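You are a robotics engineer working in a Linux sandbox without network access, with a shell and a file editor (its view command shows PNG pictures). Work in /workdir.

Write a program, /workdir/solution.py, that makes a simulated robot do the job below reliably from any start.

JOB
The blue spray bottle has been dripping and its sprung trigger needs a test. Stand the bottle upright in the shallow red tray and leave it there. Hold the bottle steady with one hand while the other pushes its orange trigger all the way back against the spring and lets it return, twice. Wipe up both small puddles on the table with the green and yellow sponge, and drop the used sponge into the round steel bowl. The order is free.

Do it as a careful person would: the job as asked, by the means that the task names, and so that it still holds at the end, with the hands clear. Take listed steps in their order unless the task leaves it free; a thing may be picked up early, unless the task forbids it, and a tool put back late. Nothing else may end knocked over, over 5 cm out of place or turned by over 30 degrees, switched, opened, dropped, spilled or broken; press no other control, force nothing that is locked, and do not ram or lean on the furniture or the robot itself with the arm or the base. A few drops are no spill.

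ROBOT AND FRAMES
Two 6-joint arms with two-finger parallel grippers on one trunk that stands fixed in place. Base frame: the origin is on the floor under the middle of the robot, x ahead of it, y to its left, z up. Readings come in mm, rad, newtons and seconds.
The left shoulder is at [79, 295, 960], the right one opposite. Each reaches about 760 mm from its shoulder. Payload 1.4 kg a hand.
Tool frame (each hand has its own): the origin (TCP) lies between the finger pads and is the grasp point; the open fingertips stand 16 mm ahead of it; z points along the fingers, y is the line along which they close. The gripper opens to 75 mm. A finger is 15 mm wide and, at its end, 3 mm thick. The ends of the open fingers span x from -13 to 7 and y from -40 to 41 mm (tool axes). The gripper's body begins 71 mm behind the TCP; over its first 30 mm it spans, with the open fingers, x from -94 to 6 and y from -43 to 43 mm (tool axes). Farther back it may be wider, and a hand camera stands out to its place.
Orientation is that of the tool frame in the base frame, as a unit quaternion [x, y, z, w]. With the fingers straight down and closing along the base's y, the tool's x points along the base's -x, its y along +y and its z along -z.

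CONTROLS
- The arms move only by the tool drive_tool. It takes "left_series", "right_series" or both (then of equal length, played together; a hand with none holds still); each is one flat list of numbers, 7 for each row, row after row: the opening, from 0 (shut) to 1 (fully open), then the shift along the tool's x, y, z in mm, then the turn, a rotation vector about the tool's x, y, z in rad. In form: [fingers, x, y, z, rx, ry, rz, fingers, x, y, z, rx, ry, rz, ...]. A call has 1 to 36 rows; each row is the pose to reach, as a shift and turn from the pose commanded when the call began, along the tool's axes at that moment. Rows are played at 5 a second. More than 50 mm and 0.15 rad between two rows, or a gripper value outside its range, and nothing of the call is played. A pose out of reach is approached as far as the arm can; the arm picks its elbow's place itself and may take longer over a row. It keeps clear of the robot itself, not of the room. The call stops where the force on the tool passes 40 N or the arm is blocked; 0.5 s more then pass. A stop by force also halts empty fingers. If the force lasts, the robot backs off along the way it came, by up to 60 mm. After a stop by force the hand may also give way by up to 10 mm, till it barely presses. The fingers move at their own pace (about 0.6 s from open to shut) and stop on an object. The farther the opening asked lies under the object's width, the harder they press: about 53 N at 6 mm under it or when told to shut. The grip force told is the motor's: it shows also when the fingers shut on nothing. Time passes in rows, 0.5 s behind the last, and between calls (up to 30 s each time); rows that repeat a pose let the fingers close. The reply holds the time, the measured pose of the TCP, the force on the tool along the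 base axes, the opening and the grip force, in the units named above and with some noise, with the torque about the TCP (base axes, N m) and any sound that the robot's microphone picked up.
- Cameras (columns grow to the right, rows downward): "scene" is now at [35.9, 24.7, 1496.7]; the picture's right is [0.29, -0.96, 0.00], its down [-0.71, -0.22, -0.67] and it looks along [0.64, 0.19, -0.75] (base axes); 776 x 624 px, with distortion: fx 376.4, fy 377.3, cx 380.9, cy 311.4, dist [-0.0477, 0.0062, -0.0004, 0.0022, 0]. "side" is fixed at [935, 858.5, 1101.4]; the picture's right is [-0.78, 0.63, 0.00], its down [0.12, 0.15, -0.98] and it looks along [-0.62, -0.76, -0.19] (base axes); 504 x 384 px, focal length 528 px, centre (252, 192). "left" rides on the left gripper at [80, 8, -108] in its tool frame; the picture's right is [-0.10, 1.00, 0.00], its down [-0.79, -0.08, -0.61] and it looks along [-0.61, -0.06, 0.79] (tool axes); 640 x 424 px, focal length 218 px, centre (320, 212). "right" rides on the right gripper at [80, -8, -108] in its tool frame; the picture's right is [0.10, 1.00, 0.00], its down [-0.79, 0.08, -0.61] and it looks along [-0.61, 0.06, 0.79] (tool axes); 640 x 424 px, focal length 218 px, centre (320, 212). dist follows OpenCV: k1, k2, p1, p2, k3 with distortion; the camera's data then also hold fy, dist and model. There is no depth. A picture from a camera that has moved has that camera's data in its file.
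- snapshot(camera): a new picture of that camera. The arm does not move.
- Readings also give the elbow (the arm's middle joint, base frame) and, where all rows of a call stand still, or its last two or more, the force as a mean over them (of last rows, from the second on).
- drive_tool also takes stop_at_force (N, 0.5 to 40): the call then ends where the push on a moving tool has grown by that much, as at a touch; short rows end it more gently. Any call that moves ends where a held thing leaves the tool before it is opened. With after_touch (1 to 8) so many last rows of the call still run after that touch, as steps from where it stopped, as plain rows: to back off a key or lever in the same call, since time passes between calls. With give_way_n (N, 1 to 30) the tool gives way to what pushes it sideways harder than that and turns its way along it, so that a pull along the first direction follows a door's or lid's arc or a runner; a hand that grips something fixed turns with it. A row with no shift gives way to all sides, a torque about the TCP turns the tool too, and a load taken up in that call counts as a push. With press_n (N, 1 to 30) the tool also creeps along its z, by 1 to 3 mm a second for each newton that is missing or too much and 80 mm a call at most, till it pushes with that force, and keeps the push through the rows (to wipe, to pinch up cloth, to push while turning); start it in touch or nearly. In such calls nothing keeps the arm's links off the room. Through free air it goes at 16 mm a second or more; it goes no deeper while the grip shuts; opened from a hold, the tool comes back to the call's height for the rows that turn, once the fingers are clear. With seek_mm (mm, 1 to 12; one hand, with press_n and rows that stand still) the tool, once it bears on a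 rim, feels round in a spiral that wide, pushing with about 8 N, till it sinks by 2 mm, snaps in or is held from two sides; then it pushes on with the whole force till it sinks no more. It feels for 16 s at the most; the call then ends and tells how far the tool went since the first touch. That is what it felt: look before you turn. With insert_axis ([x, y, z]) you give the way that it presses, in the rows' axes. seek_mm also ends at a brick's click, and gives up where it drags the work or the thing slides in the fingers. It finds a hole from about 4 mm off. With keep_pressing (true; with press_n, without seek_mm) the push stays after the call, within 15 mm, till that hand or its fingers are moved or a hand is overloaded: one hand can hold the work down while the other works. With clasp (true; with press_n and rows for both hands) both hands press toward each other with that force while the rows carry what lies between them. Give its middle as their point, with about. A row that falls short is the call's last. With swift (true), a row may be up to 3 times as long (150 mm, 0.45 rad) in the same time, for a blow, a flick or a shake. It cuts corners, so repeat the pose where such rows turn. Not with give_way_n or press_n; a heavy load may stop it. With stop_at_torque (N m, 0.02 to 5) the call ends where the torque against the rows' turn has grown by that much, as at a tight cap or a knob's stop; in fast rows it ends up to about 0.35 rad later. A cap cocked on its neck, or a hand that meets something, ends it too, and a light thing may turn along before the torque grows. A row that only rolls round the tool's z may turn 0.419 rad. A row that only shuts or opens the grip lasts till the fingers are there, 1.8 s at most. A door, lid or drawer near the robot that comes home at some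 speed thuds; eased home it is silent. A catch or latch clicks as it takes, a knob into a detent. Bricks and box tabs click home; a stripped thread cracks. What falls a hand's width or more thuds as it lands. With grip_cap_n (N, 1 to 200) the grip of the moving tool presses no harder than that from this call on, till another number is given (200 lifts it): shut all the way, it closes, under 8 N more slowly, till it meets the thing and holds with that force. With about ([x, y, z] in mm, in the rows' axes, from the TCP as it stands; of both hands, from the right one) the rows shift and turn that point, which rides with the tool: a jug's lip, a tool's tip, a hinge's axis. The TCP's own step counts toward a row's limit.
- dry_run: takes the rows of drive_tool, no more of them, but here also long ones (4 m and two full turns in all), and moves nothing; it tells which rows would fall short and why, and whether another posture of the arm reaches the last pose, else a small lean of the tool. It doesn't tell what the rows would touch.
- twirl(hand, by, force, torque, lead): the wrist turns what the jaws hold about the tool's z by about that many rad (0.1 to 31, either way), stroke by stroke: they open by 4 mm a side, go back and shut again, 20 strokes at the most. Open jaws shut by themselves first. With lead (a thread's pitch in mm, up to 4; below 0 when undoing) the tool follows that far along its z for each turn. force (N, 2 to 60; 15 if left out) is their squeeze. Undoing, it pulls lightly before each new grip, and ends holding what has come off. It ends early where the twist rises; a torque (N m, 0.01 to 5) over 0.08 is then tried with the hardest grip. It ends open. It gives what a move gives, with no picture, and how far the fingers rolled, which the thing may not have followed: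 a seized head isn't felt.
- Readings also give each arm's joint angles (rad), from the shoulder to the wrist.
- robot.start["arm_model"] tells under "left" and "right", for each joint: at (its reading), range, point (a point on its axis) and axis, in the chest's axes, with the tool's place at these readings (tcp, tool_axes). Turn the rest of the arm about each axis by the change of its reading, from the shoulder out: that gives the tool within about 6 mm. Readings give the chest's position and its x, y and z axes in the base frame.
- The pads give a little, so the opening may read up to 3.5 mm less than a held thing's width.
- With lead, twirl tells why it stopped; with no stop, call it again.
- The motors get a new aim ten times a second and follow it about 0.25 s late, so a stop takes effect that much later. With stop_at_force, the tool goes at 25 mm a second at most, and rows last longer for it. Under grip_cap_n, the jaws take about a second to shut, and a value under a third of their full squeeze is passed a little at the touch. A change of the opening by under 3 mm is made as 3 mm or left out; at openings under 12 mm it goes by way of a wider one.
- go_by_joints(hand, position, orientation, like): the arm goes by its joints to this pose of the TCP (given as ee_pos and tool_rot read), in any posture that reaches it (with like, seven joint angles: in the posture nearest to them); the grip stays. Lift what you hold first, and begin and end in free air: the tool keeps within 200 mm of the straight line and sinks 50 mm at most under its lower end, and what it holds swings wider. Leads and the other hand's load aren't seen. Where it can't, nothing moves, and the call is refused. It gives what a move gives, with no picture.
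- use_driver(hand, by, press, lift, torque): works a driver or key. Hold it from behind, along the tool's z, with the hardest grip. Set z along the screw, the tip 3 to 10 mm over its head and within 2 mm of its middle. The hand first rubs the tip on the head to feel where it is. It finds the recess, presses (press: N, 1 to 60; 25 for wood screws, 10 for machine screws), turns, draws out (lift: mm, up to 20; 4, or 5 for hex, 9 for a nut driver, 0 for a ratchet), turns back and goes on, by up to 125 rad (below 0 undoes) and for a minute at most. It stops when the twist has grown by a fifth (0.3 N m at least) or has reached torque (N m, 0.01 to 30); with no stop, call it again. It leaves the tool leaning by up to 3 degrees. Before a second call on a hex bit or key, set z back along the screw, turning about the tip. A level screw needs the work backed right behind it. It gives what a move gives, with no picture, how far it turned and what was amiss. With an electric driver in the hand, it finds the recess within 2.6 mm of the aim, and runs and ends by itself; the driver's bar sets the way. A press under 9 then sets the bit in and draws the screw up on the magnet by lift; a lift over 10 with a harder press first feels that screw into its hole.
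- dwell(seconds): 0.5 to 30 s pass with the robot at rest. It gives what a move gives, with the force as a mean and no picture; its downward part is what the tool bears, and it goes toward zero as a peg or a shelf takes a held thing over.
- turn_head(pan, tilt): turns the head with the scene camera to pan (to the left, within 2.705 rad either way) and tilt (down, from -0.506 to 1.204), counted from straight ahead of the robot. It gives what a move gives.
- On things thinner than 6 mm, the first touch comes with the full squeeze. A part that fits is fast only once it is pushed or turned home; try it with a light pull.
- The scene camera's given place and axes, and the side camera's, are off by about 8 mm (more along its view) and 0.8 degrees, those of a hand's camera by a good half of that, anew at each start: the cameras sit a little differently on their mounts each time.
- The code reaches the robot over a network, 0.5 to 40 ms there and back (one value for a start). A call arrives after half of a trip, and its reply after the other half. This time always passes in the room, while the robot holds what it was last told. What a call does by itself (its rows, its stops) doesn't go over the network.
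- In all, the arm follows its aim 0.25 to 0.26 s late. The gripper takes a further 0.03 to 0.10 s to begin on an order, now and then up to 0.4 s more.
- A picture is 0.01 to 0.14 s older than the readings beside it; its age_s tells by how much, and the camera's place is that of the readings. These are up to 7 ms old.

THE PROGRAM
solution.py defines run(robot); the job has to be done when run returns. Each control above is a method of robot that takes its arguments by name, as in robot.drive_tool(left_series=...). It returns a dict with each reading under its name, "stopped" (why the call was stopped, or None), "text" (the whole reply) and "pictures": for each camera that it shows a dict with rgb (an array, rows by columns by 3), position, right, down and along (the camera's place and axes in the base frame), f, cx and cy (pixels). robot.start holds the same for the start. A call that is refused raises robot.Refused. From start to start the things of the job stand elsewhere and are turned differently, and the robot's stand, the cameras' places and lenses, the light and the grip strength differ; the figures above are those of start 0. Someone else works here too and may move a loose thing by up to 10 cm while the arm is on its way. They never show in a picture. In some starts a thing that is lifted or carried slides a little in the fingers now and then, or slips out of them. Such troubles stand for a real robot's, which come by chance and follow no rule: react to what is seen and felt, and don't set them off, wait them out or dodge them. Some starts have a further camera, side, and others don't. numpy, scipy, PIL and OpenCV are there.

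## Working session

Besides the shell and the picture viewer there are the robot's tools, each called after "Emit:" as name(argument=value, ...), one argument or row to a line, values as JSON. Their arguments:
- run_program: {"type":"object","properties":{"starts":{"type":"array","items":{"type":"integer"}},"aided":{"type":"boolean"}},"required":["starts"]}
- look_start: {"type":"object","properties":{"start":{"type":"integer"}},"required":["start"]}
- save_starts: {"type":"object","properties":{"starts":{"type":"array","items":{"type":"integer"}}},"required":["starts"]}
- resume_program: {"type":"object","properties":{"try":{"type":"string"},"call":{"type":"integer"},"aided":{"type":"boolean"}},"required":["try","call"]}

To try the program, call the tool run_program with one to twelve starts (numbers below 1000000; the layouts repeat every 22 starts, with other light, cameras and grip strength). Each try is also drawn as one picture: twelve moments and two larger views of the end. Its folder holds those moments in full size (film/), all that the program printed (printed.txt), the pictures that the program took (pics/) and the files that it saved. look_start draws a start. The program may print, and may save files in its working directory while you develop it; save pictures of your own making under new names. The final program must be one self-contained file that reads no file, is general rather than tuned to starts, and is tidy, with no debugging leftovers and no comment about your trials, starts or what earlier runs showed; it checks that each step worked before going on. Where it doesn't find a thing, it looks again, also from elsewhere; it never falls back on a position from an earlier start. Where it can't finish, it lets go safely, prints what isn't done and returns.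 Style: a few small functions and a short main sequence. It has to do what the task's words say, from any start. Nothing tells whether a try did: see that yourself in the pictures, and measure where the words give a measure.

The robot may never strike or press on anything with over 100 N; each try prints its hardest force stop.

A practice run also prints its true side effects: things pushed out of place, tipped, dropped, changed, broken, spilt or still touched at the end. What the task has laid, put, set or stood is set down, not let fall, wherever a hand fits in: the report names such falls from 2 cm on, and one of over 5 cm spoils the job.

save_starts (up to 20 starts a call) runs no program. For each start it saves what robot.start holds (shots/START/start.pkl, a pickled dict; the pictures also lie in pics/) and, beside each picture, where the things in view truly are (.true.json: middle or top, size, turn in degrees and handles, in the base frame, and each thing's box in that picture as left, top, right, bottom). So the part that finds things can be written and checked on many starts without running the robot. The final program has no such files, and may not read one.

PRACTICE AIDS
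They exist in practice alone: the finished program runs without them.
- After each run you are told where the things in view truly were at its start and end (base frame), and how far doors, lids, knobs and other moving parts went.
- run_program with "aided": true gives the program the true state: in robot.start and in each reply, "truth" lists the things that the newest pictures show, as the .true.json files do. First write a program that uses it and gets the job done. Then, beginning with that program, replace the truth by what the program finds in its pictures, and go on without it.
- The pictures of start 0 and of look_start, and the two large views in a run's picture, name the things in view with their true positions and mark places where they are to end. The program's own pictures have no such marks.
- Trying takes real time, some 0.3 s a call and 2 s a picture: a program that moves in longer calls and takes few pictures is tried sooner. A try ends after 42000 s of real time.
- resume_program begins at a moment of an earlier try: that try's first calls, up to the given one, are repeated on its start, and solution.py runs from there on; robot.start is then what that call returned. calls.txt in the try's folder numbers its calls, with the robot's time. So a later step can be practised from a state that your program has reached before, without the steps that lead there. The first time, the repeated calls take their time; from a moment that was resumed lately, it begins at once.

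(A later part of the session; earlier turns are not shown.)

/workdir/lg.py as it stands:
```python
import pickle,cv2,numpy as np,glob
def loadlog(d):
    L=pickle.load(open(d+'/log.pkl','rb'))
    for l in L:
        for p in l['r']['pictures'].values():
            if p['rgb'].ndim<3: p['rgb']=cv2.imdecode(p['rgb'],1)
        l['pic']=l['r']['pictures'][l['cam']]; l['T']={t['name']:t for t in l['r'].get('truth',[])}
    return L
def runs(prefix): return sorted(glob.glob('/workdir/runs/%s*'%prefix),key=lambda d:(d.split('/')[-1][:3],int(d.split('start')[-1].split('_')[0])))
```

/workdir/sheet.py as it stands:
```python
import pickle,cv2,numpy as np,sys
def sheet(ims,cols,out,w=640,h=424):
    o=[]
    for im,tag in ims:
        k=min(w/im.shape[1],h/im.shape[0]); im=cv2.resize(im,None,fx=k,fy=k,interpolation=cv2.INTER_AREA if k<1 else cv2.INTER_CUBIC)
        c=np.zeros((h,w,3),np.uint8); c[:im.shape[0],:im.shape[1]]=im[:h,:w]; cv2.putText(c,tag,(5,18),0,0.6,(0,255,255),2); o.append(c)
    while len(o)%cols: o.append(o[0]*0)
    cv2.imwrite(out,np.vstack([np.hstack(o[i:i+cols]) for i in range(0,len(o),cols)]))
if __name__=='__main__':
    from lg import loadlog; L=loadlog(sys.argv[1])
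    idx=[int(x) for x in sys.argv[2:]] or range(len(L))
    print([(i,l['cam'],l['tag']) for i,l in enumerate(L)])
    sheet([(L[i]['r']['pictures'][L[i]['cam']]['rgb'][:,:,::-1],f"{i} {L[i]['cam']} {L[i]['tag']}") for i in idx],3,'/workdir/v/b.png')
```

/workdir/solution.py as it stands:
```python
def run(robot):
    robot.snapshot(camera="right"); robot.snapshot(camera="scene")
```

Emit:
resume_program(
  try="037_start17",
  call=144,
)

```text
start 17: the program ran to its end; ended at 162 s after 2 calls; force stops 0; side effects: spray is still touched; picture: runs/039_start17/film.png
truly, at the start (base frame, mm): spray bottle middle [537.0, -362.0, 872.0], turned 28.0 degrees; red scrap tray middle [463.0, -90.0, 771.0], turned -139.0 degrees; glass cleaner bottle trigger middle [510.0, -377.0, 940.0], turned to -0.0 degrees (shut 0.0, open 20.0); sponge middle [420.0, 218.0, 776.0]; rinse bowl middle [461.0, 433.0, 791.0], turned -114.0 degrees; steel dish middle [500.0, -550.0, 771.0], turned -90.0 degrees; pierced flasher leaf middle [501.0, -550.0, 765.0], turned -88.0 degrees; spoilt leaf middle [452.0, -77.0, 765.0], turned -131.0 degrees; spoilt leaf middle [475.0, -104.0, 765.0], turned 54.0 degrees
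truly, at the end (base frame, mm): spray bottle middle [519.0, -359.0, 872.0], turned 26.0 degrees; red scrap tray middle [463.0, -90.0, 771.0], turned -139.0 degrees; glass cleaner bottle trigger middle [492.0, -373.0, 940.0], turned to -0.0 degrees (shut 0.0, open 20.0); sponge middle [464.0, 431.0, 780.0]; rinse bowl middle [461.0, 433.0, 791.0], turned -114.0 degrees; steel dish middle [500.0, -550.0, 771.0], turned -90.0 degrees; pierced flasher leaf middle [501.0, -550.0, 765.0], turned -88.0 degrees; spoilt leaf middle [475.0, -104.0, 765.0], turned 54.0 degrees; iron stand middle [695.0, -555.0, 787.0], turned -90.0 degrees; soldering iron middle [812.0, -397.0, 782.0], turned -90.0 degrees; marked disc middle [800.0, -250.0, 773.0], turned -90.0 degrees; spoilt leaf middle [452.0, -77.0, 765.0], turned -131.0 degrees; marker cap middle [725.0, -96.0, 780.0], turned -169.0 degrees; teak board middle [800.0, -165.0, 766.0], turned -90.0 degrees; marker pen middle [716.0, -44.0, 779.0], turned -169.0 degrees; brass wool middle [705.0, -715.0, 785.0], turned -70.0 degrees
truly, parts that move: glass cleaner bottle trigger turns from 0 (shut) to 20 (open) degrees: -0 at the start, -0 to -0 on the way, -0 at the end
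```

```bash
cd /workdir && cp final_v1.py solution.py; ls runs/039_start17/pics; python3 - <<'E'
import cv2,glob,numpy as np
from lg import *
from sheet import sheet
L=loadlog('runs/037_start17')
f=sorted(glob.glob('runs/039_start17/pics/*right.png'))[-1]
ims=[(cv2.imread(f),'missed'),(L[31]['pic']['rgb'][:,:,::-1],'next grip'),(L[27]['pic']['rgb'][:,:,::-1],'approach')]
sheet([(np.uint8(255*(im[0:300,170:470]/255.)**0.7),t) for im,t in ims],3,'v/b.png',480,480)
print(L[31]['st']['right_ee_pos'],L[31]['st']['right_gripper_width'])
E
```

```text
171_right.json
171_right.png
172_scene.json
172_scene.png
[537.6, -355.0, 952.9] 24.0
```

View /workdir/v/b.png

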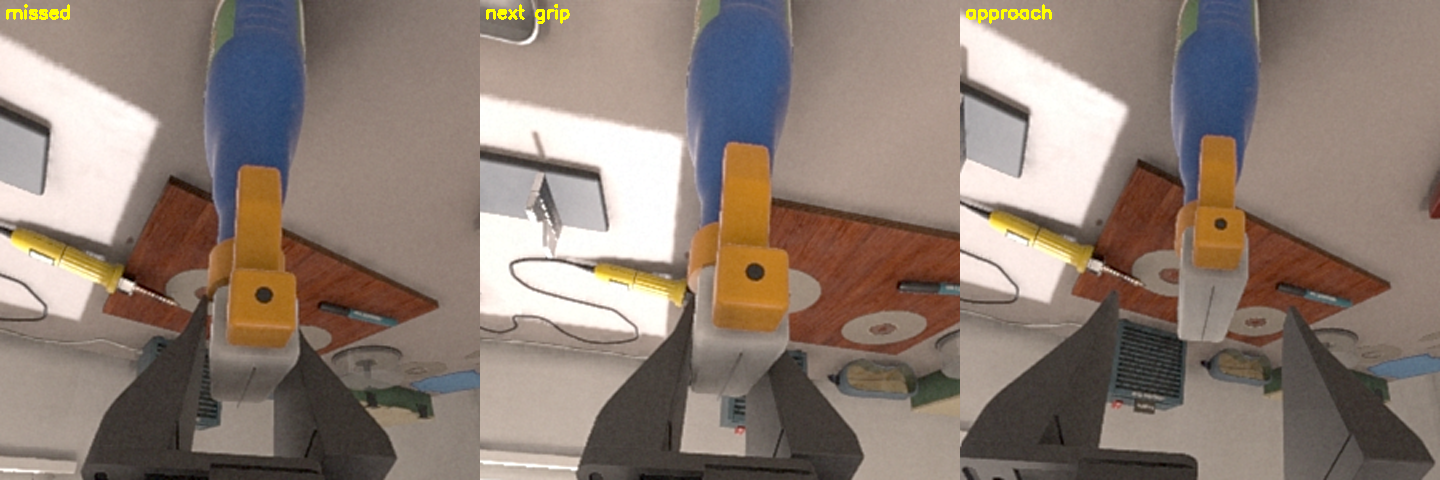

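```bash
cd /workdir && wc -l src/*.py && cat mkfinal.sh && cat src/a_motion.py
```

```text
  257 src/a_motion.py
  329 src/b_vision.py
  548 src/c_job.py
 1134 total
cd /workdir; cat src/a_motion.py src/b_vision.py src/c_job.py | grep -vE '^\s*note\(' > solution.py; python3 -c "import solution"; python3 -m pyflakes solution.py 2>/dev/null; wc -l solution.py; md5sum solution.py
"""Wipe up two puddles, test a spray bottle's trigger and stand the bottle in the red tray.

Each chore looks at the table, does the next thing that is missing, and starts over until the picture shows it done.
Things are found by laying their coloured shapes over the pictures: first the head camera's, then the hand's.
Lengths are in mm, angles in rad. A pose is a pair (position, rotation matrix) in the base frame.
"""
import itertools
import re
from math import acos, asin, atan2, cos, hypot, pi, sin

import cv2
import numpy as np
from scipy.spatial.transform import Rotation

TABLE = 760.0
X, Y, UP = np.eye(3)


class Trouble(Exception):
    """A step did not work out."""


# ---------------------------------------------------------------- geometry

def rot(vector):
    return cv2.Rodrigues(np.asarray(vector, float))[0]


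def rotvec(matrix):
    return Rotation.from_matrix(matrix).as_rotvec()


def flat(heading):
    return np.array([cos(heading), sin(heading), 0.0])


def wrap(angle, period=2 * pi):
    return (angle + period / 2) % period - period / 2


def tool(heading, lean, roll=0.0):
    """Fingers down, leant toward `heading`; without roll the hand camera is on the near side."""
    return rot(UP * heading) @ rot(Y * (pi - lean)) @ rot(UP * roll)


def chained(first, second):
    """The second pose, given in the frame of the first, in the base frame."""
    return first[0] + first[1] @ second[0], first[1] @ second[1]


def inverse(pose):
    return -pose[1].T @ pose[0], pose[1].T


def raised(pose, height):
    return pose[0] + height * UP, pose[1]


# ---------------------------------------------------------------- arms

# The links of an arm, the TCP as seen from the wrist, and the joints' ranges.
SHOULDER, UPPER_ARM, FOREARM, WRIST = 20.0, 264.0, 252.2, 74.0
FOREARM_KINK = 0.240
HAND = np.array([44.0, 0.0, 166.0])
LIMITS = np.array([[-2.5, -1.53, 0.35, -1.53, -1.53, -2.05], [2.5, 2.05, 2.75, 1.53, 1.53, 2.05]])
# Balls (x, y, z, radius in tool axes) round the fingers, the gripper's body, its camera and the wrist.
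HAND_BALLS = np.array([[-3, 38, 6, 12], [-3, -38, 6, 12], [-20, 42, -30, 22], [-20, -42, -30, 22],
                       [-45, 0, -95, 55], [80, 0, -108, 32], [-44, 0, -166, 48]], float)
TRUNK_FRONT, TRUNK_TOP = 160.0, 850.0


class Arm:
    """One arm: its kinematics, and moves that work against the give of its soft joints."""

    def __init__(self, robot, readings, hand):
        self.robot, self.readings, self.hand = robot, readings, hand
        self.base = np.add(readings["chest position"], readings["arm_model"][hand]["point"][0] * (X + Y))
        side = np.sign(self.base[1])
        self.home = np.array([200.0, side * 420, 1015.0]), tool(side * 0.6, 0)
        self.opening, self.taken_at, self.camera_offsets, self.setbacks = 1.0, None, [], []

    def read(self, name):
        return np.array(self.readings[f"{self.hand}_{name}"])

    @property
    def pose(self):
        return self.read("ee_pos"), Rotation.from_quat(self.read("tool_rot")).as_matrix()

    def look(self):
        """A view from the hand's camera, whose place is corrected by all sightings of the open fingers so far."""
        view = View(self.robot.snapshot(camera=self.hand)["pictures"][self.hand])
        if self.read("gripper_width") > 74:
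            self.camera_offsets.append(camera_offset(view, self.pose))
        view.place += self.pose[1] @ np.median(self.camera_offsets or [np.zeros(3)], axis=0)
        return view

    def joints(self, pose):
        """Swivel, shoulder, elbow and three wrist angles that give the pose."""
        x, y, z = pose[0] - pose[1] @ HAND - self.base
        swivel = atan2(y, x)
        m = rot(UP * -swivel) @ pose[1]
        pitch = atan2(m[0, 2], m[2, 2]) % (2 * pi)
        out, z = hypot(x, y) - SHOULDER - WRIST * sin(pitch), z - WRIST * cos(pitch)
        bend = (out ** 2 + z ** 2 - UPPER_ARM ** 2 - FOREARM ** 2) / (2 * UPPER_ARM * FOREARM)
        bend = acos(max(-1.0, min(1.0, bend))) - max(0.0, bend - 1)
        shoulder = atan2(out, z) - atan2(FOREARM * sin(bend), UPPER_ARM + FOREARM * cos(bend))
        elbow = bend + FOREARM_KINK
        return np.array([swivel, shoulder, elbow, pitch - shoulder - elbow,
                         -asin(max(-1.0, min(1.0, m[1, 2]))), atan2(m[1, 0], m[1, 1])])

    def slack(self, *poses):
        """How far the arm stays from its joints' limits and from the trunk in these poses; below 0: out of reach.

        The stretched elbow counts by the reach that is left, some 130 mm as one rad.
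        """
        angles = np.array([self.joints(pose) for pose in poses])
        over_lowest, bend = angles - LIMITS[0], angles[:, 2] - FOREARM_KINK
        over_lowest[:, 2] = np.where(bend > 0, 1 - np.cos(bend), bend) - 0.006
        least = min(over_lowest.min(), (LIMITS[1] - angles).min())
        return least if least < 0 else min(least, *(gap_to_trunk(self.balls(each)) / 150 for each in angles))

    def chain(self, angles):
        """The elbow, the wrist and the tool's pose at these joint angles."""
        swivel, shoulder, elbow, wrist, bend, roll = angles
        out, pitch = flat(swivel), shoulder + elbow + wrist
        links = [(SHOULDER, pi / 2), (UPPER_ARM, shoulder), (FOREARM, shoulder + elbow - FOREARM_KINK), (WRIST, pitch)]
        points = self.base + np.cumsum([n * (sin(a) * out + cos(a) * UP) for n, a in links], axis=0)
        turn = rot(UP * swivel) @ rot(Y * pitch) @ rot(X * bend) @ rot(UP * roll)
        return points[1], points[2], (points[3] + turn @ HAND, turn)

    def balls(self, angles):
        """Centres and radii of balls that cover the hand and the forearm."""
        elbow, wrist, (place, turn) = self.chain(angles)
        centres = np.vstack([place + HAND_BALLS[:, :3] @ turn.T, np.linspace(wrist, elbow, 5)])
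        return centres, np.r_[HAND_BALLS[:, 3], [45] * 5]

    def outward(self, place):
        """The heading from the arm's base to the place."""
        return atan2(place[1] - self.base[1], place[0] - self.base[0])

    def play(self, poses, **options):
        """Go through the poses, counted from the first."""
        for first in range(0, len(poses) - 1, 36):
            place, turn = poses[first]
            rows = [np.r_[self.opening, turn.T @ (p - place), rotvec(turn.T @ r)]
                    for p, r in poses[first + 1:first + 37]]
            self.readings.update(self.robot.drive_tool(**{f"{self.hand}_series": np.ravel(rows).tolist()}, **options))
            if self.readings["stopped"]:
                raise Trouble(self.readings["stopped"])
            if any(float(short) > 20 for short in re.findall(r"short by ([\d.]+) mm", self.readings["text"])):
                raise Trouble(f"the {self.hand} arm can't get there")

    def line(self, goal, step=30):
        place, turn = self.pose
        shift, spin = goal[0] - place, rotvec(goal[1] @ turn.T)
        count = int(max(np.linalg.norm(shift) / step, np.linalg.norm(spin) / 0.11)) + 1
        self.play([(place + shift * t, rot(spin * t) @ turn) for t in np.linspace(0, 1, count + 1)])

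    def level_way(self, start, goal):
        """Waypoints that keep a carried thing level and turn it about the upright the way the wrist allows."""
        first, last = (self.outward(place) + wrap(atan2(-turn[0, 1], turn[1, 1]) - self.outward(place))
                       for place, turn in (start, goal))
        rest = rotvec(rot(UP * (first - last)) @ goal[1] @ start[1].T)
        count = int(max(np.linalg.norm(goal[0] - start[0]) / 55, abs(last - first) / 0.35)) + 1
        return [(start[0] + (goal[0] - start[0]) * t, rot(UP * (last - first) * t) @ rot(rest * t) @ start[1])
                for t in np.linspace(0, 1, count + 1)[1:]]

    def sweep(self, goal):
        """Carry something level to the goal, making up for the arm's droop at each waypoint."""
        for waypoint in self.level_way(self.pose, goal):
            self.line(waypoint, step=20)

    def settle(self, goal, within=2.0, tries=5):
        """Add what is still missing to the command until the readings are at the goal."""
        for _ in range(tries):
            place, turn = self.pose
            if np.linalg.norm(goal[0] - place) < within and np.linalg.norm(rotvec(goal[1] @ turn.T)) < within / 70:
                break
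            self.line(goal, step=15)

    def creep(self, goal, step=9):
        """Go straight to the goal in short steps, so that the sticking joints can't pull the hand aside."""
        start = self.pose[0]
        for place in np.linspace(start, goal[0], int(np.linalg.norm(goal[0] - start) / step) + 2)[1:-1]:
            self.settle((place, goal[1]), within=4, tries=2)
        self.settle(goal)

    def lift(self, height):
        """Raise the hand step by step to this height, so that the arm takes a load without swinging aside."""
        place, turn = self.pose
        for _ in range(20):
            if self.pose[0][2] < height - 4:
                self.line((np.r_[place[:2], min(height, self.pose[0][2] + 16)], turn))

    def set_down(self, goal):
        """Lower the hand over the goal until it sinks no more. Well above it, it insists longer, as joints stick."""
        heights = [self.pose[0][2]]
        for _ in range(25):
            self.line((np.r_[goal[0][:2], heights[-1] - 8], goal[1]))
            heights.append(self.pose[0][2])
            steps = 3 if heights[-1] < goal[0][2] + 11 else 7
            if len(heights) > steps and heights[-1 - steps] - heights[-1] < 1.2 * steps:
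                break
        note("down", np.array(heights) - goal[0][2], self.pose[0] - goal[0])

    def grip(self, opening, **options):
        """Move the fingers; returns the width at which they come to rest."""
        self.opening = opening
        self.play([self.pose] * 4, **options)
        return float(self.read("gripper_width"))

    def release(self, away):
        """Open the fingers and draw them back by this shift."""
        place, turn = self.pose
        self.taken_at = None
        self.grip(1)
        self.line((place + away * 0.3, turn), step=15)
        self.line((place + away, turn), step=20)

    def travel(self, goal, obstacles):
        """Swing to the goal by the joints, round the obstacles (centres and radii of balls)."""
        start, end = self.joints(self.pose), self.joints(goal)
        at_the_ends = [clearance(self.balls(angles), obstacles) for angles in (start, end)]
        need = np.min([(38, 38, 20)] + at_the_ends, axis=0) - 3
        chance = np.random.default_rng(0)
        for spread in np.linspace(0, 0.9, 400):
            via = np.clip((start + end) / 2 + spread * chance.normal(size=6), LIMITS[0] + 0.05, LIMITS[1] - 0.05)
            path = np.vstack([np.linspace(start, via, 60), np.linspace(via, end, 60)])
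            if all((clearance(self.balls(angles), obstacles) > need).all() for angles in path[::4]):
                return self.play(thinned([self.chain(angles)[2] for angles in path]))
        raise Trouble(f"no free way for the {self.hand} arm")


def thinned(poses):
    """As few of the poses as the limits on a row allow."""
    kept = [poses[0]]
    for pose, after in zip(poses[1:], poses[2:]):
        if np.linalg.norm(after[0] - kept[-1][0]) > 42 or np.linalg.norm(rotvec(after[1] @ kept[-1][1].T)) > 0.145:
            kept.append(pose)
    return kept + [poses[-1]]


def gap(balls, others):
    """The least gap between two sets of balls."""
    return (np.linalg.norm(balls[0][:, None] - others[0], axis=2) - balls[1][:, None] - others[1]).min()


def gap_to_trunk(balls):
    """The least gap to the plate that carries the arms and to the pole that carries the head."""
    (x, y, z), radii = balls[0].T, balls[1]
    plate = np.hypot(np.maximum(x - TRUNK_FRONT, 0), np.maximum(z - TRUNK_TOP, 0))
    return (np.minimum(plate, np.hypot(x, y)) - radii).min() - 10


def clearance(balls, obstacles):
    """The least gaps to the obstacles, to the low things on the table and to the trunk."""
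    return np.array([gap(balls, obstacles), (balls[0][:, 2] - balls[1]).min() - TABLE - 70, gap_to_trunk(balls)])
```

```bash
cd /workdir && cat src/b_vision.py
```

```text
# ---------------------------------------------------------------- pictures

def ramp(value, low, high):
    return np.clip((value - low) / (high - low), 0, 1)


def band(value, low, high, edge):
    return ramp(value, low - edge, low + edge) * ramp(value, high + edge, high - edge)


# For each colour: its range of hue, the softness of that range's ends and its least saturation.
HUES = {"blue": (208, 255, 4, 0.4), "orange": (21, 40, 3, 0.6), "green": (75, 160, 10, 0.25),
        "yellow": (38, 75, 3, 0.42), "red": (-25, 10.5, 2, 0.27)}


def balanced(rgb):
    """The picture with its colour cast taken out: its pale parts get the room's usual, slightly warm tone."""
    logs = np.log(cv2.GaussianBlur(rgb, (0, 0), 1) + 0.01)
    pale = logs[(np.ptp(logs, axis=2) < 0.5) & (-2 < logs.mean(axis=2)) & (logs.max(axis=2) < -0.05)]
    cast = np.median(pale - pale.mean(axis=1, keepdims=True), axis=0) if len(pale) else 0
    return rgb * np.exp(np.float32([0.05, 0, -0.05]) - cast)


def colour_shares(rgb):
    """For each colour, how much of each pixel has it. At an edge that is half, however blurred."""
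    hue, sat, value = cv2.split(cv2.cvtColor(cv2.GaussianBlur(rgb, (0, 0), 0.6), cv2.COLOR_RGB2HSV))
    hue, light, near = (hue + 60) % 360 - 60, value / np.median(value), np.ones((5, 5), np.uint8)
    shares = {"pale": ramp(sat, 0.42, 0.28), "bright": ramp(light, 0.9, 1.5), "tinted": ramp(sat, 0.23, 0.31)}
    shares["dark"] = shares["pale"] * ramp(light, 0.75, 0.55)
    for name, (low, high, edge, least) in HUES.items():
        fits = band(hue, low, high, edge) * ramp(value, 0.05, 0.1)
        strength = fits * sat * value
        core = cv2.dilate(fits * ramp(sat, least - 0.06, least + 0.06), near)
        share = strength / (cv2.dilate(strength, near) + 1e-3)
        shares[name] = core * ramp(share, 0.2, 0.65) * ramp(sat / least, 0.35, 0.7)
    return shares


class View:
    """A picture with its camera, and for each colour how much each pixel speaks for it (-1 to 1)."""

    COLOURS = ("none", "blue", "label", "orange", "white", "green", "yellow", "red", "lining", "table")

    def __init__(self, picture):
        self.rgb = balanced(picture["rgb"].astype(np.float32) / 255)
        self.place = np.array(picture["position"], float)
        self.axes = np.column_stack([picture["right"], picture["down"], picture["along"]])
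        self.focal = np.array([picture["f"], picture.get("fy", picture["f"])])
        self.centre = np.array([picture["cx"], picture["cy"]])
        self.lens = np.array(picture.get("dist", np.zeros(5)), float)
        self.is_a = colour_shares(self.rgb)
        odds = {name: 2 * share - 1 for name, share in self.is_a.items()}
        odds.update(none=0 * odds["red"], lining=self.is_a["red"], table=-self.is_a["tinted"],
                    white=self.is_a["pale"] - 1 + 0.3 * self.is_a["bright"],
                    label=1.2 * np.maximum(self.is_a["blue"], self.is_a["green"]) - 0.2)
        self.odds = np.dstack([odds[name] * (1 - self.is_a["dark"]) for name in self.COLOURS])

    def pixels(self, points):
        local = (points - self.place) @ self.axes
        x, y = np.clip(local[:, :2] / np.maximum(local[:, 2:], 1), -3, 3).T
        k1, k2, p1, p2, k3 = self.lens
        r2 = x * x + y * y
        scale = 1 + r2 * (k1 + r2 * (k2 + r2 * k3))
        bent = [x * scale + 2 * p1 * x * y + p2 * (r2 + 2 * x * x), y * scale + 2 * p2 * x * y + p1 * (r2 + 2 * y * y)]
        return np.column_stack(bent) * self.focal + self.centre

    def at_height(self, pixels, height):
        """Where the rays through these pixels are this high above the table."""
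        plain = (np.array(pixels, float).reshape(-1, 1, 2) - self.centre) / self.focal
        rays = np.insert(cv2.undistortPoints(plain, np.eye(3), self.lens)[:, 0], 2, 1, axis=1) @ self.axes.T
        return self.place + rays * (TABLE + height - self.place[2]) / rays[:, 2:]

    def patches(self, colour, height, least, most):
        """Where the patches of a colour lie if they are this high, for those of a fitting length."""
        _, _, stats, middles = cv2.connectedComponentsWithStats(np.uint8(self.is_a[colour] > 0.5))
        for (_, _, width, depth, area), middle in zip(stats[1:], middles[1:]):
            if area > 60:
                place = self.at_height(middle, height)[0]
                if least < max(width, depth) / self.focal[0] * (place - self.place) @ self.axes[:, 2] < most:
                    yield place

    def draw(self, shape, pose):
        """The rows, columns and colours of the pixels that the shape covers at the pose."""
        pixels = self.pixels(shape.points @ pose[1].T + pose[0])
        size = np.array(self.rgb.shape[1::-1])
        low = np.clip(pixels.min(axis=0), 0, size - 1).astype(int)
        drawn = np.zeros((np.clip(pixels.max(axis=0) + 2, low + 1, size).astype(int) - low)[::-1], np.uint8)
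        corners = np.int32((pixels - low) * 16)
        for i in np.argsort(-np.linalg.norm(shape.middles @ pose[1].T + pose[0] - self.place, axis=1)):
            cv2.fillConvexPoly(drawn, cv2.convexHull(corners[shape.spans[i]]), shape.colours[i], shift=4)
        rows, columns = np.nonzero(drawn)
        return rows + low[1], columns + low[0], drawn[rows, columns]

    def match(self, shape, pose):
        """The sum of what the pixels say for the shape at the pose, and their number."""
        odds = self.odds[self.draw(shape, pose)]
        return float(odds.sum()), len(odds)

    def ignore(self, shape, pose):
        """Let this shape say nothing about what lies behind it."""
        self.odds[self.draw(shape, pose)[:2]] = 0

    def fit(self, shape, guess, doubt, rounds=30):
        """The pose near the guess at which the shape matches best, and the mean match there.

        `doubt` tells how far the guess may be off: along x, y, z and about x, y, z.
        """
        def posed(change):
            return guess[0] + (change * doubt)[:3], rot((change * doubt)[3:]) @ guess[1]

        stiffness = 0.2 * np.sqrt(self.match(shape, guess)[1] + 1)
        pose = posed(climb(lambda c: self.match(shape, posed(c))[0] - stiffness * c @ c, 6, rounds))
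        total, count = self.match(shape, pose)
        return pose, total / max(count, 50)


def climb(merit, size, rounds):
    """The numbers with the highest merit, by a cloud of samples that starts round zero and closes in."""
    chance, mean, spread = np.random.default_rng(0), np.zeros(size), np.eye(size)
    for _ in range(rounds):
        samples = chance.multivariate_normal(mean, spread, 48, method="cholesky")
        best = samples[np.argsort([-merit(sample) for sample in samples])[:10]]
        spread = 0.5 * spread + 0.5 * (best - mean).T @ (best - mean) / len(best)
        mean = best.mean(axis=0)
    return mean


# ---------------------------------------------------------------- the things' shapes

class Shape:
    """Convex parts, each a colour and the points of its hull."""

    def __init__(self, parts, origin=0.0):
        ends = np.cumsum([len(points) for _, points in parts])
        self.points = np.vstack([points for _, points in parts]) - origin
        self.spans = [slice(start, end) for start, end in zip(np.r_[0, ends], ends)]
        self.middles = np.array([self.points[span].mean(axis=0) for span in self.spans])
        self.colours = [View.COLOURS.index(colour) for colour, _ in parts]


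def ovals(*rings):
    """Level ovals, each given by its height and its half axes."""
    return np.array([(a * cos(t), b * sin(t), z) for z, a, b in rings for t in np.arange(16) * pi / 8])


def slab(width, *outline):
    """An outline in x and z with a width along y."""
    return np.array([(x, y, z) for x, z in outline for y in (-width / 2, width / 2)])


def block(length, width, low, high, corner):
    """A block with rounded upright edges."""
    middles = np.array([(1, 1), (-1, 1), (-1, -1), (1, -1)]) * (length / 2 - corner, width / 2 - corner)
    return np.array([np.r_[middle, z] + corner * flat((i + t) * pi / 2)
                     for i, middle in enumerate(middles) for t in (0, 0.5, 1) for z in (low, high)])


# The bottle's frame lies in its collar, with x toward the nozzle.
COLLAR = 170.0
BOTTLE = Shape([
    ("blue", ovals((0, 38, 24), (4, 40.5, 26), (10, 40.5, 26))), ("label", ovals((10, 40.5, 26), (72, 40.5, 26))),
    ("blue", ovals((72, 40.5, 26), (88, 39, 25), (108, 30, 20), (125, 19, 15))),
    ("blue", ovals((125, 19, 15), (138, 12.3, 12.3))), ("blue", ovals((138, 12.3, 12.3), (161, 12.3, 12.3))),
    ("orange", ovals((161, 15.8, 15.8), (181, 15.8, 15.8))), ("orange", ovals((181, 10.3, 10.3), (194, 10.3, 10.3))),
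    ("white", slab(23, (-15, 193), (44, 201), (44, 224), (-15, 224))),
    ("white", slab(23, (-39, 186), (-32, 183), (-15, 193), (-15, 224), (-27, 221))),
    ("orange", slab(16, (44, 207), (58, 207), (58, 223), (44, 223))),
    ("orange", slab(13, (34, 200), (39, 200), (46.5, 174), (41.5, 174))),
    ("orange", slab(13, (46.5, 174), (41.5, 174), (37, 156), (42, 156)))], origin=COLLAR * UP)
SPONGE = Shape([("yellow", block(90, 60, -16, 8, 5)), ("green", block(90, 60, 8, 16, 5))])
TRAY = Shape([("table", block(153, 113, 0, 0, 15)), ("red", block(125, 85, 0, 22, 7)),
              ("lining", block(88, 62, 12, 12.5, 15))])


def heading(pose):
    return atan2(pose[1][1, 0], pose[1][0, 0])


def standing(place, yaw, height=0.0):
    return np.array([place[0], place[1], TABLE + height]), rot(UP * yaw)


def within_reach(place):
    return 230 < place[0] < 700 and abs(place[1]) < 620


# ---------------------------------------------------------------- finding things in the head camera's picture

def find(view, shape, places, rests, good):
    """The pose of a shape that rests on the table, in one of the given ways, near one of the places, or None."""
    def merit(pose):
        return view.match(shape, pose)[0]

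    found, quarters = [], np.arange(24).reshape(4, 6) * pi / 12
    for place, rest, yaws in itertools.product(filter(within_reach, places), rests, quarters):
        guesses = [chained(standing(place + (x, y, 0), yaw), rest)
                   for yaw in yaws for x in (-15, 0, 15) for y in (-15, 0, 15)]
        found.append(view.fit(shape, max(guesses, key=merit), np.array([12, 12, 0, 0, 0, 0.25]), rounds=15))
    return max((pose for pose, quality in found if quality > good), key=merit, default=None)


def find_bottle(view):
    return find(view, BOTTLE, view.patches("blue", 85, 40, 220), [(COLLAR * UP, np.eye(3))], 0.25)


def find_sponge(view):
    face_up = find(view, SPONGE, view.patches("green", 32, 40, 140), [(16 * UP, np.eye(3))], 0.55)
    rests = [(height * UP, rot(X * roll)) for height, roll in ((16, 0), (16, pi), (30, pi / 2))]
    return face_up or find(view, SPONGE, view.patches("yellow", 25, 40, 140), rests, 0.4)


def find_tray(view, known=None):
    """The tray's pose. A known one is kept unless the picture speaks against it."""
    found = find(view, TRAY, view.patches("red", 12, 40, 200), [(0 * UP, np.eye(3))], 0.13)
    if known is not None and view.match(TRAY, known)[0] > (0.6 * view.match(TRAY, found)[0] if found else -100):
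        return known
    return found


# A grid of points over the table.
CELL = 2.0
GRID = np.dstack(np.meshgrid(np.arange(220, 780, CELL), np.arange(-640, 640, CELL), indexing="ij"))
MIDDLE = (np.abs(GRID[..., 0] - 480) < 100) & (np.abs(GRID[..., 1]) < 330)


def from_above(view, height=0.0):
    """The picture's log colours, laid on the grid at this height above the table."""
    pixels = view.pixels(np.insert(GRID, 2, TABLE + height, axis=2).reshape(-1, 3)).reshape(GRID.shape)
    laid = cv2.remap(view.rgb, pixels.astype(np.float32), None, cv2.INTER_LINEAR)
    return np.log(cv2.GaussianBlur(laid, (0, 0), 1.2) + 0.01)


def slopes(image):
    return cv2.Sobel(image, -1, 0, 1) / 8 + 1j * cv2.Sobel(image, -1, 1, 0) / 8


def rings(view, height, radius):
    """For each grid point, how well the edges in the picture follow a level circle round it."""
    slope = slopes(from_above(view, height).mean(axis=2))
    edges = slope ** 2 / (np.abs(slope) ** 2 + 0.015 ** 2)
    offsets = (np.arange(-48, 49)[:, None] + 1j * np.arange(-48, 49)) * CELL + 1e-6
    ring = ramp(np.abs(np.abs(offsets) - radius), 6, 3) * (offsets / np.abs(offsets)) ** 2
    return sum(cv2.filter2D(part(edges), -1, part(ring), borderType=cv2.BORDER_CONSTANT)
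               for part in (np.real, np.imag)) / np.abs(ring).sum()


def bowl_circles(view):
    """For each grid point, how well the picture shows the rim and the floor of a bowl that stands there."""
    return np.array([rings(view, 62, 84), rings(view, 7, 73)])


def find_bowl(view):
    """The middle of the bowl's foot, or None."""
    score = bowl_circles(view).min(axis=0)
    best = np.unravel_index(score.argmax(), score.shape)
    return np.r_[GRID[best], TABLE] if score[best] > 0.45 else None


def bowl_stands_at(view, place):
    """Whether what shows of the bowl beside the hand fits this place."""
    return bowl_circles(view).mean(axis=0)[np.linalg.norm(GRID - place[:2], axis=2) < 12].max() > 0.36


def against_table(view):
    """On the grid: how much bluer and how much lighter than the table round it each point is."""
    laid = from_above(view)
    layers = np.dstack([laid[..., 2] - laid[..., 0], laid.mean(axis=2)])
    smooth = np.abs(slopes(layers[..., 1])) < 0.012
    table = np.median(layers[smooth & MIDDLE], axis=0)
    for leeway in ((0.1, 0.35), (0.04, 0.12), (0.025, 0.07), (0.02, 0.05)):
        plain = np.float32(smooth & (np.abs(layers - table) < leeway).all(axis=2))[..., None]
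        table = cv2.GaussianBlur(layers * plain, (0, 0), 14) / (cv2.GaussianBlur(plain, (0, 0), 14)[..., None] + 1e-4)
    return cv2.split(cv2.GaussianBlur(layers - table, (0, 0), 1))


def table_map(view):
    """Masks on the grid: where the table is bare, and where it looks wet (a little bluer and darker)."""
    tint, shade = against_table(view)
    wet = (tint - 0.5 * shade > 0.042) & (0.018 < tint) & (tint < 0.13) & (-0.17 < shade) & (shade < 0.02)
    bare = (np.abs(tint) < 0.03) & (np.abs(slopes(shade)) < 0.012)
    return bare & ~wet, wet


def wet_patches(view):
    """The middle, the area and the share of bare table round it, for each patch that looks wet."""
    bare, wet = table_map(view)
    count, labels = cv2.connectedComponents(cv2.morphologyEx(np.uint8(wet), cv2.MORPH_OPEN, np.ones((3, 3))))
    for patch in (labels == label for label in range(1, count)):
        away = cv2.distanceTransform(np.uint8(~patch), cv2.DIST_L2, 3) * CELL
        yield np.r_[GRID[patch].mean(axis=0), TABLE], patch.sum() * CELL ** 2, bare[(8 < away) & (away < 16)].mean()


def find_puddles(view):
    """The middles of the two patches most like a small puddle on bare table, or None."""
    rated = [(around - 0.5 * abs(np.log(area / 2600)), middle) for middle, area, around in wet_patches(view)
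             if within_reach(middle)]
    best = [middle for rating, middle in sorted(rated, key=lambda pair: -pair[0])[:2] if rating > 0.7]
    return best if len(best) == 2 else None


def still_wet(view, puddles):
    """The middles of what is left of the puddles."""
    return [middle for middle, area, around in wet_patches(view)
            if area > 100 and around > 0.5 and any(np.linalg.norm(middle - puddle) < 60 for puddle in puddles)]


# ---------------------------------------------------------------- hand cameras

# Edges of an open finger in tool axes, each with its outward direction.
FINGER_EDGES = [((7, 39.7, 15), (7, 41.6, 0), Y), ((7, 41.6, 0), (7, 49.5, -25), Y),
                ((-6, 37.5, 14), (-22, 37.5, -10), -Y), ((7, 38, 16), (7, 39, 16), UP)]


def camera_offset(view, pose):
    """How far a hand's camera sits from its given place (tool axes), from the open fingers' outline."""
    edge = np.vstack([np.linspace(start, end, 8) for start, end, _ in FINGER_EDGES])
    outward = np.repeat([way for _, _, way in FINGER_EDGES], 8, axis=0)
    probes = np.array([(edge + gap * outward) * (1, side, 1) for gap in (1, 3, -1, -2) for side in (1, -1)])
    probes = probes.reshape(-1, 3) @ pose[1].T + pose[0]
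    shade = np.log(cv2.GaussianBlur(view.rgb.mean(axis=2), (0, 0), 0.8) + 0.02)

    def contrast(change):
        pixels = view.pixels(probes - pose[1] @ change * 5).astype(np.float32)
        outside, inside = cv2.remap(shade, pixels[None], None, cv2.INTER_LINEAR).reshape(2, -1)
        return np.tanh((outside - inside) / 0.7).sum() - 0.3 * change @ change

    return 5 * climb(contrast, 3, 30)
```

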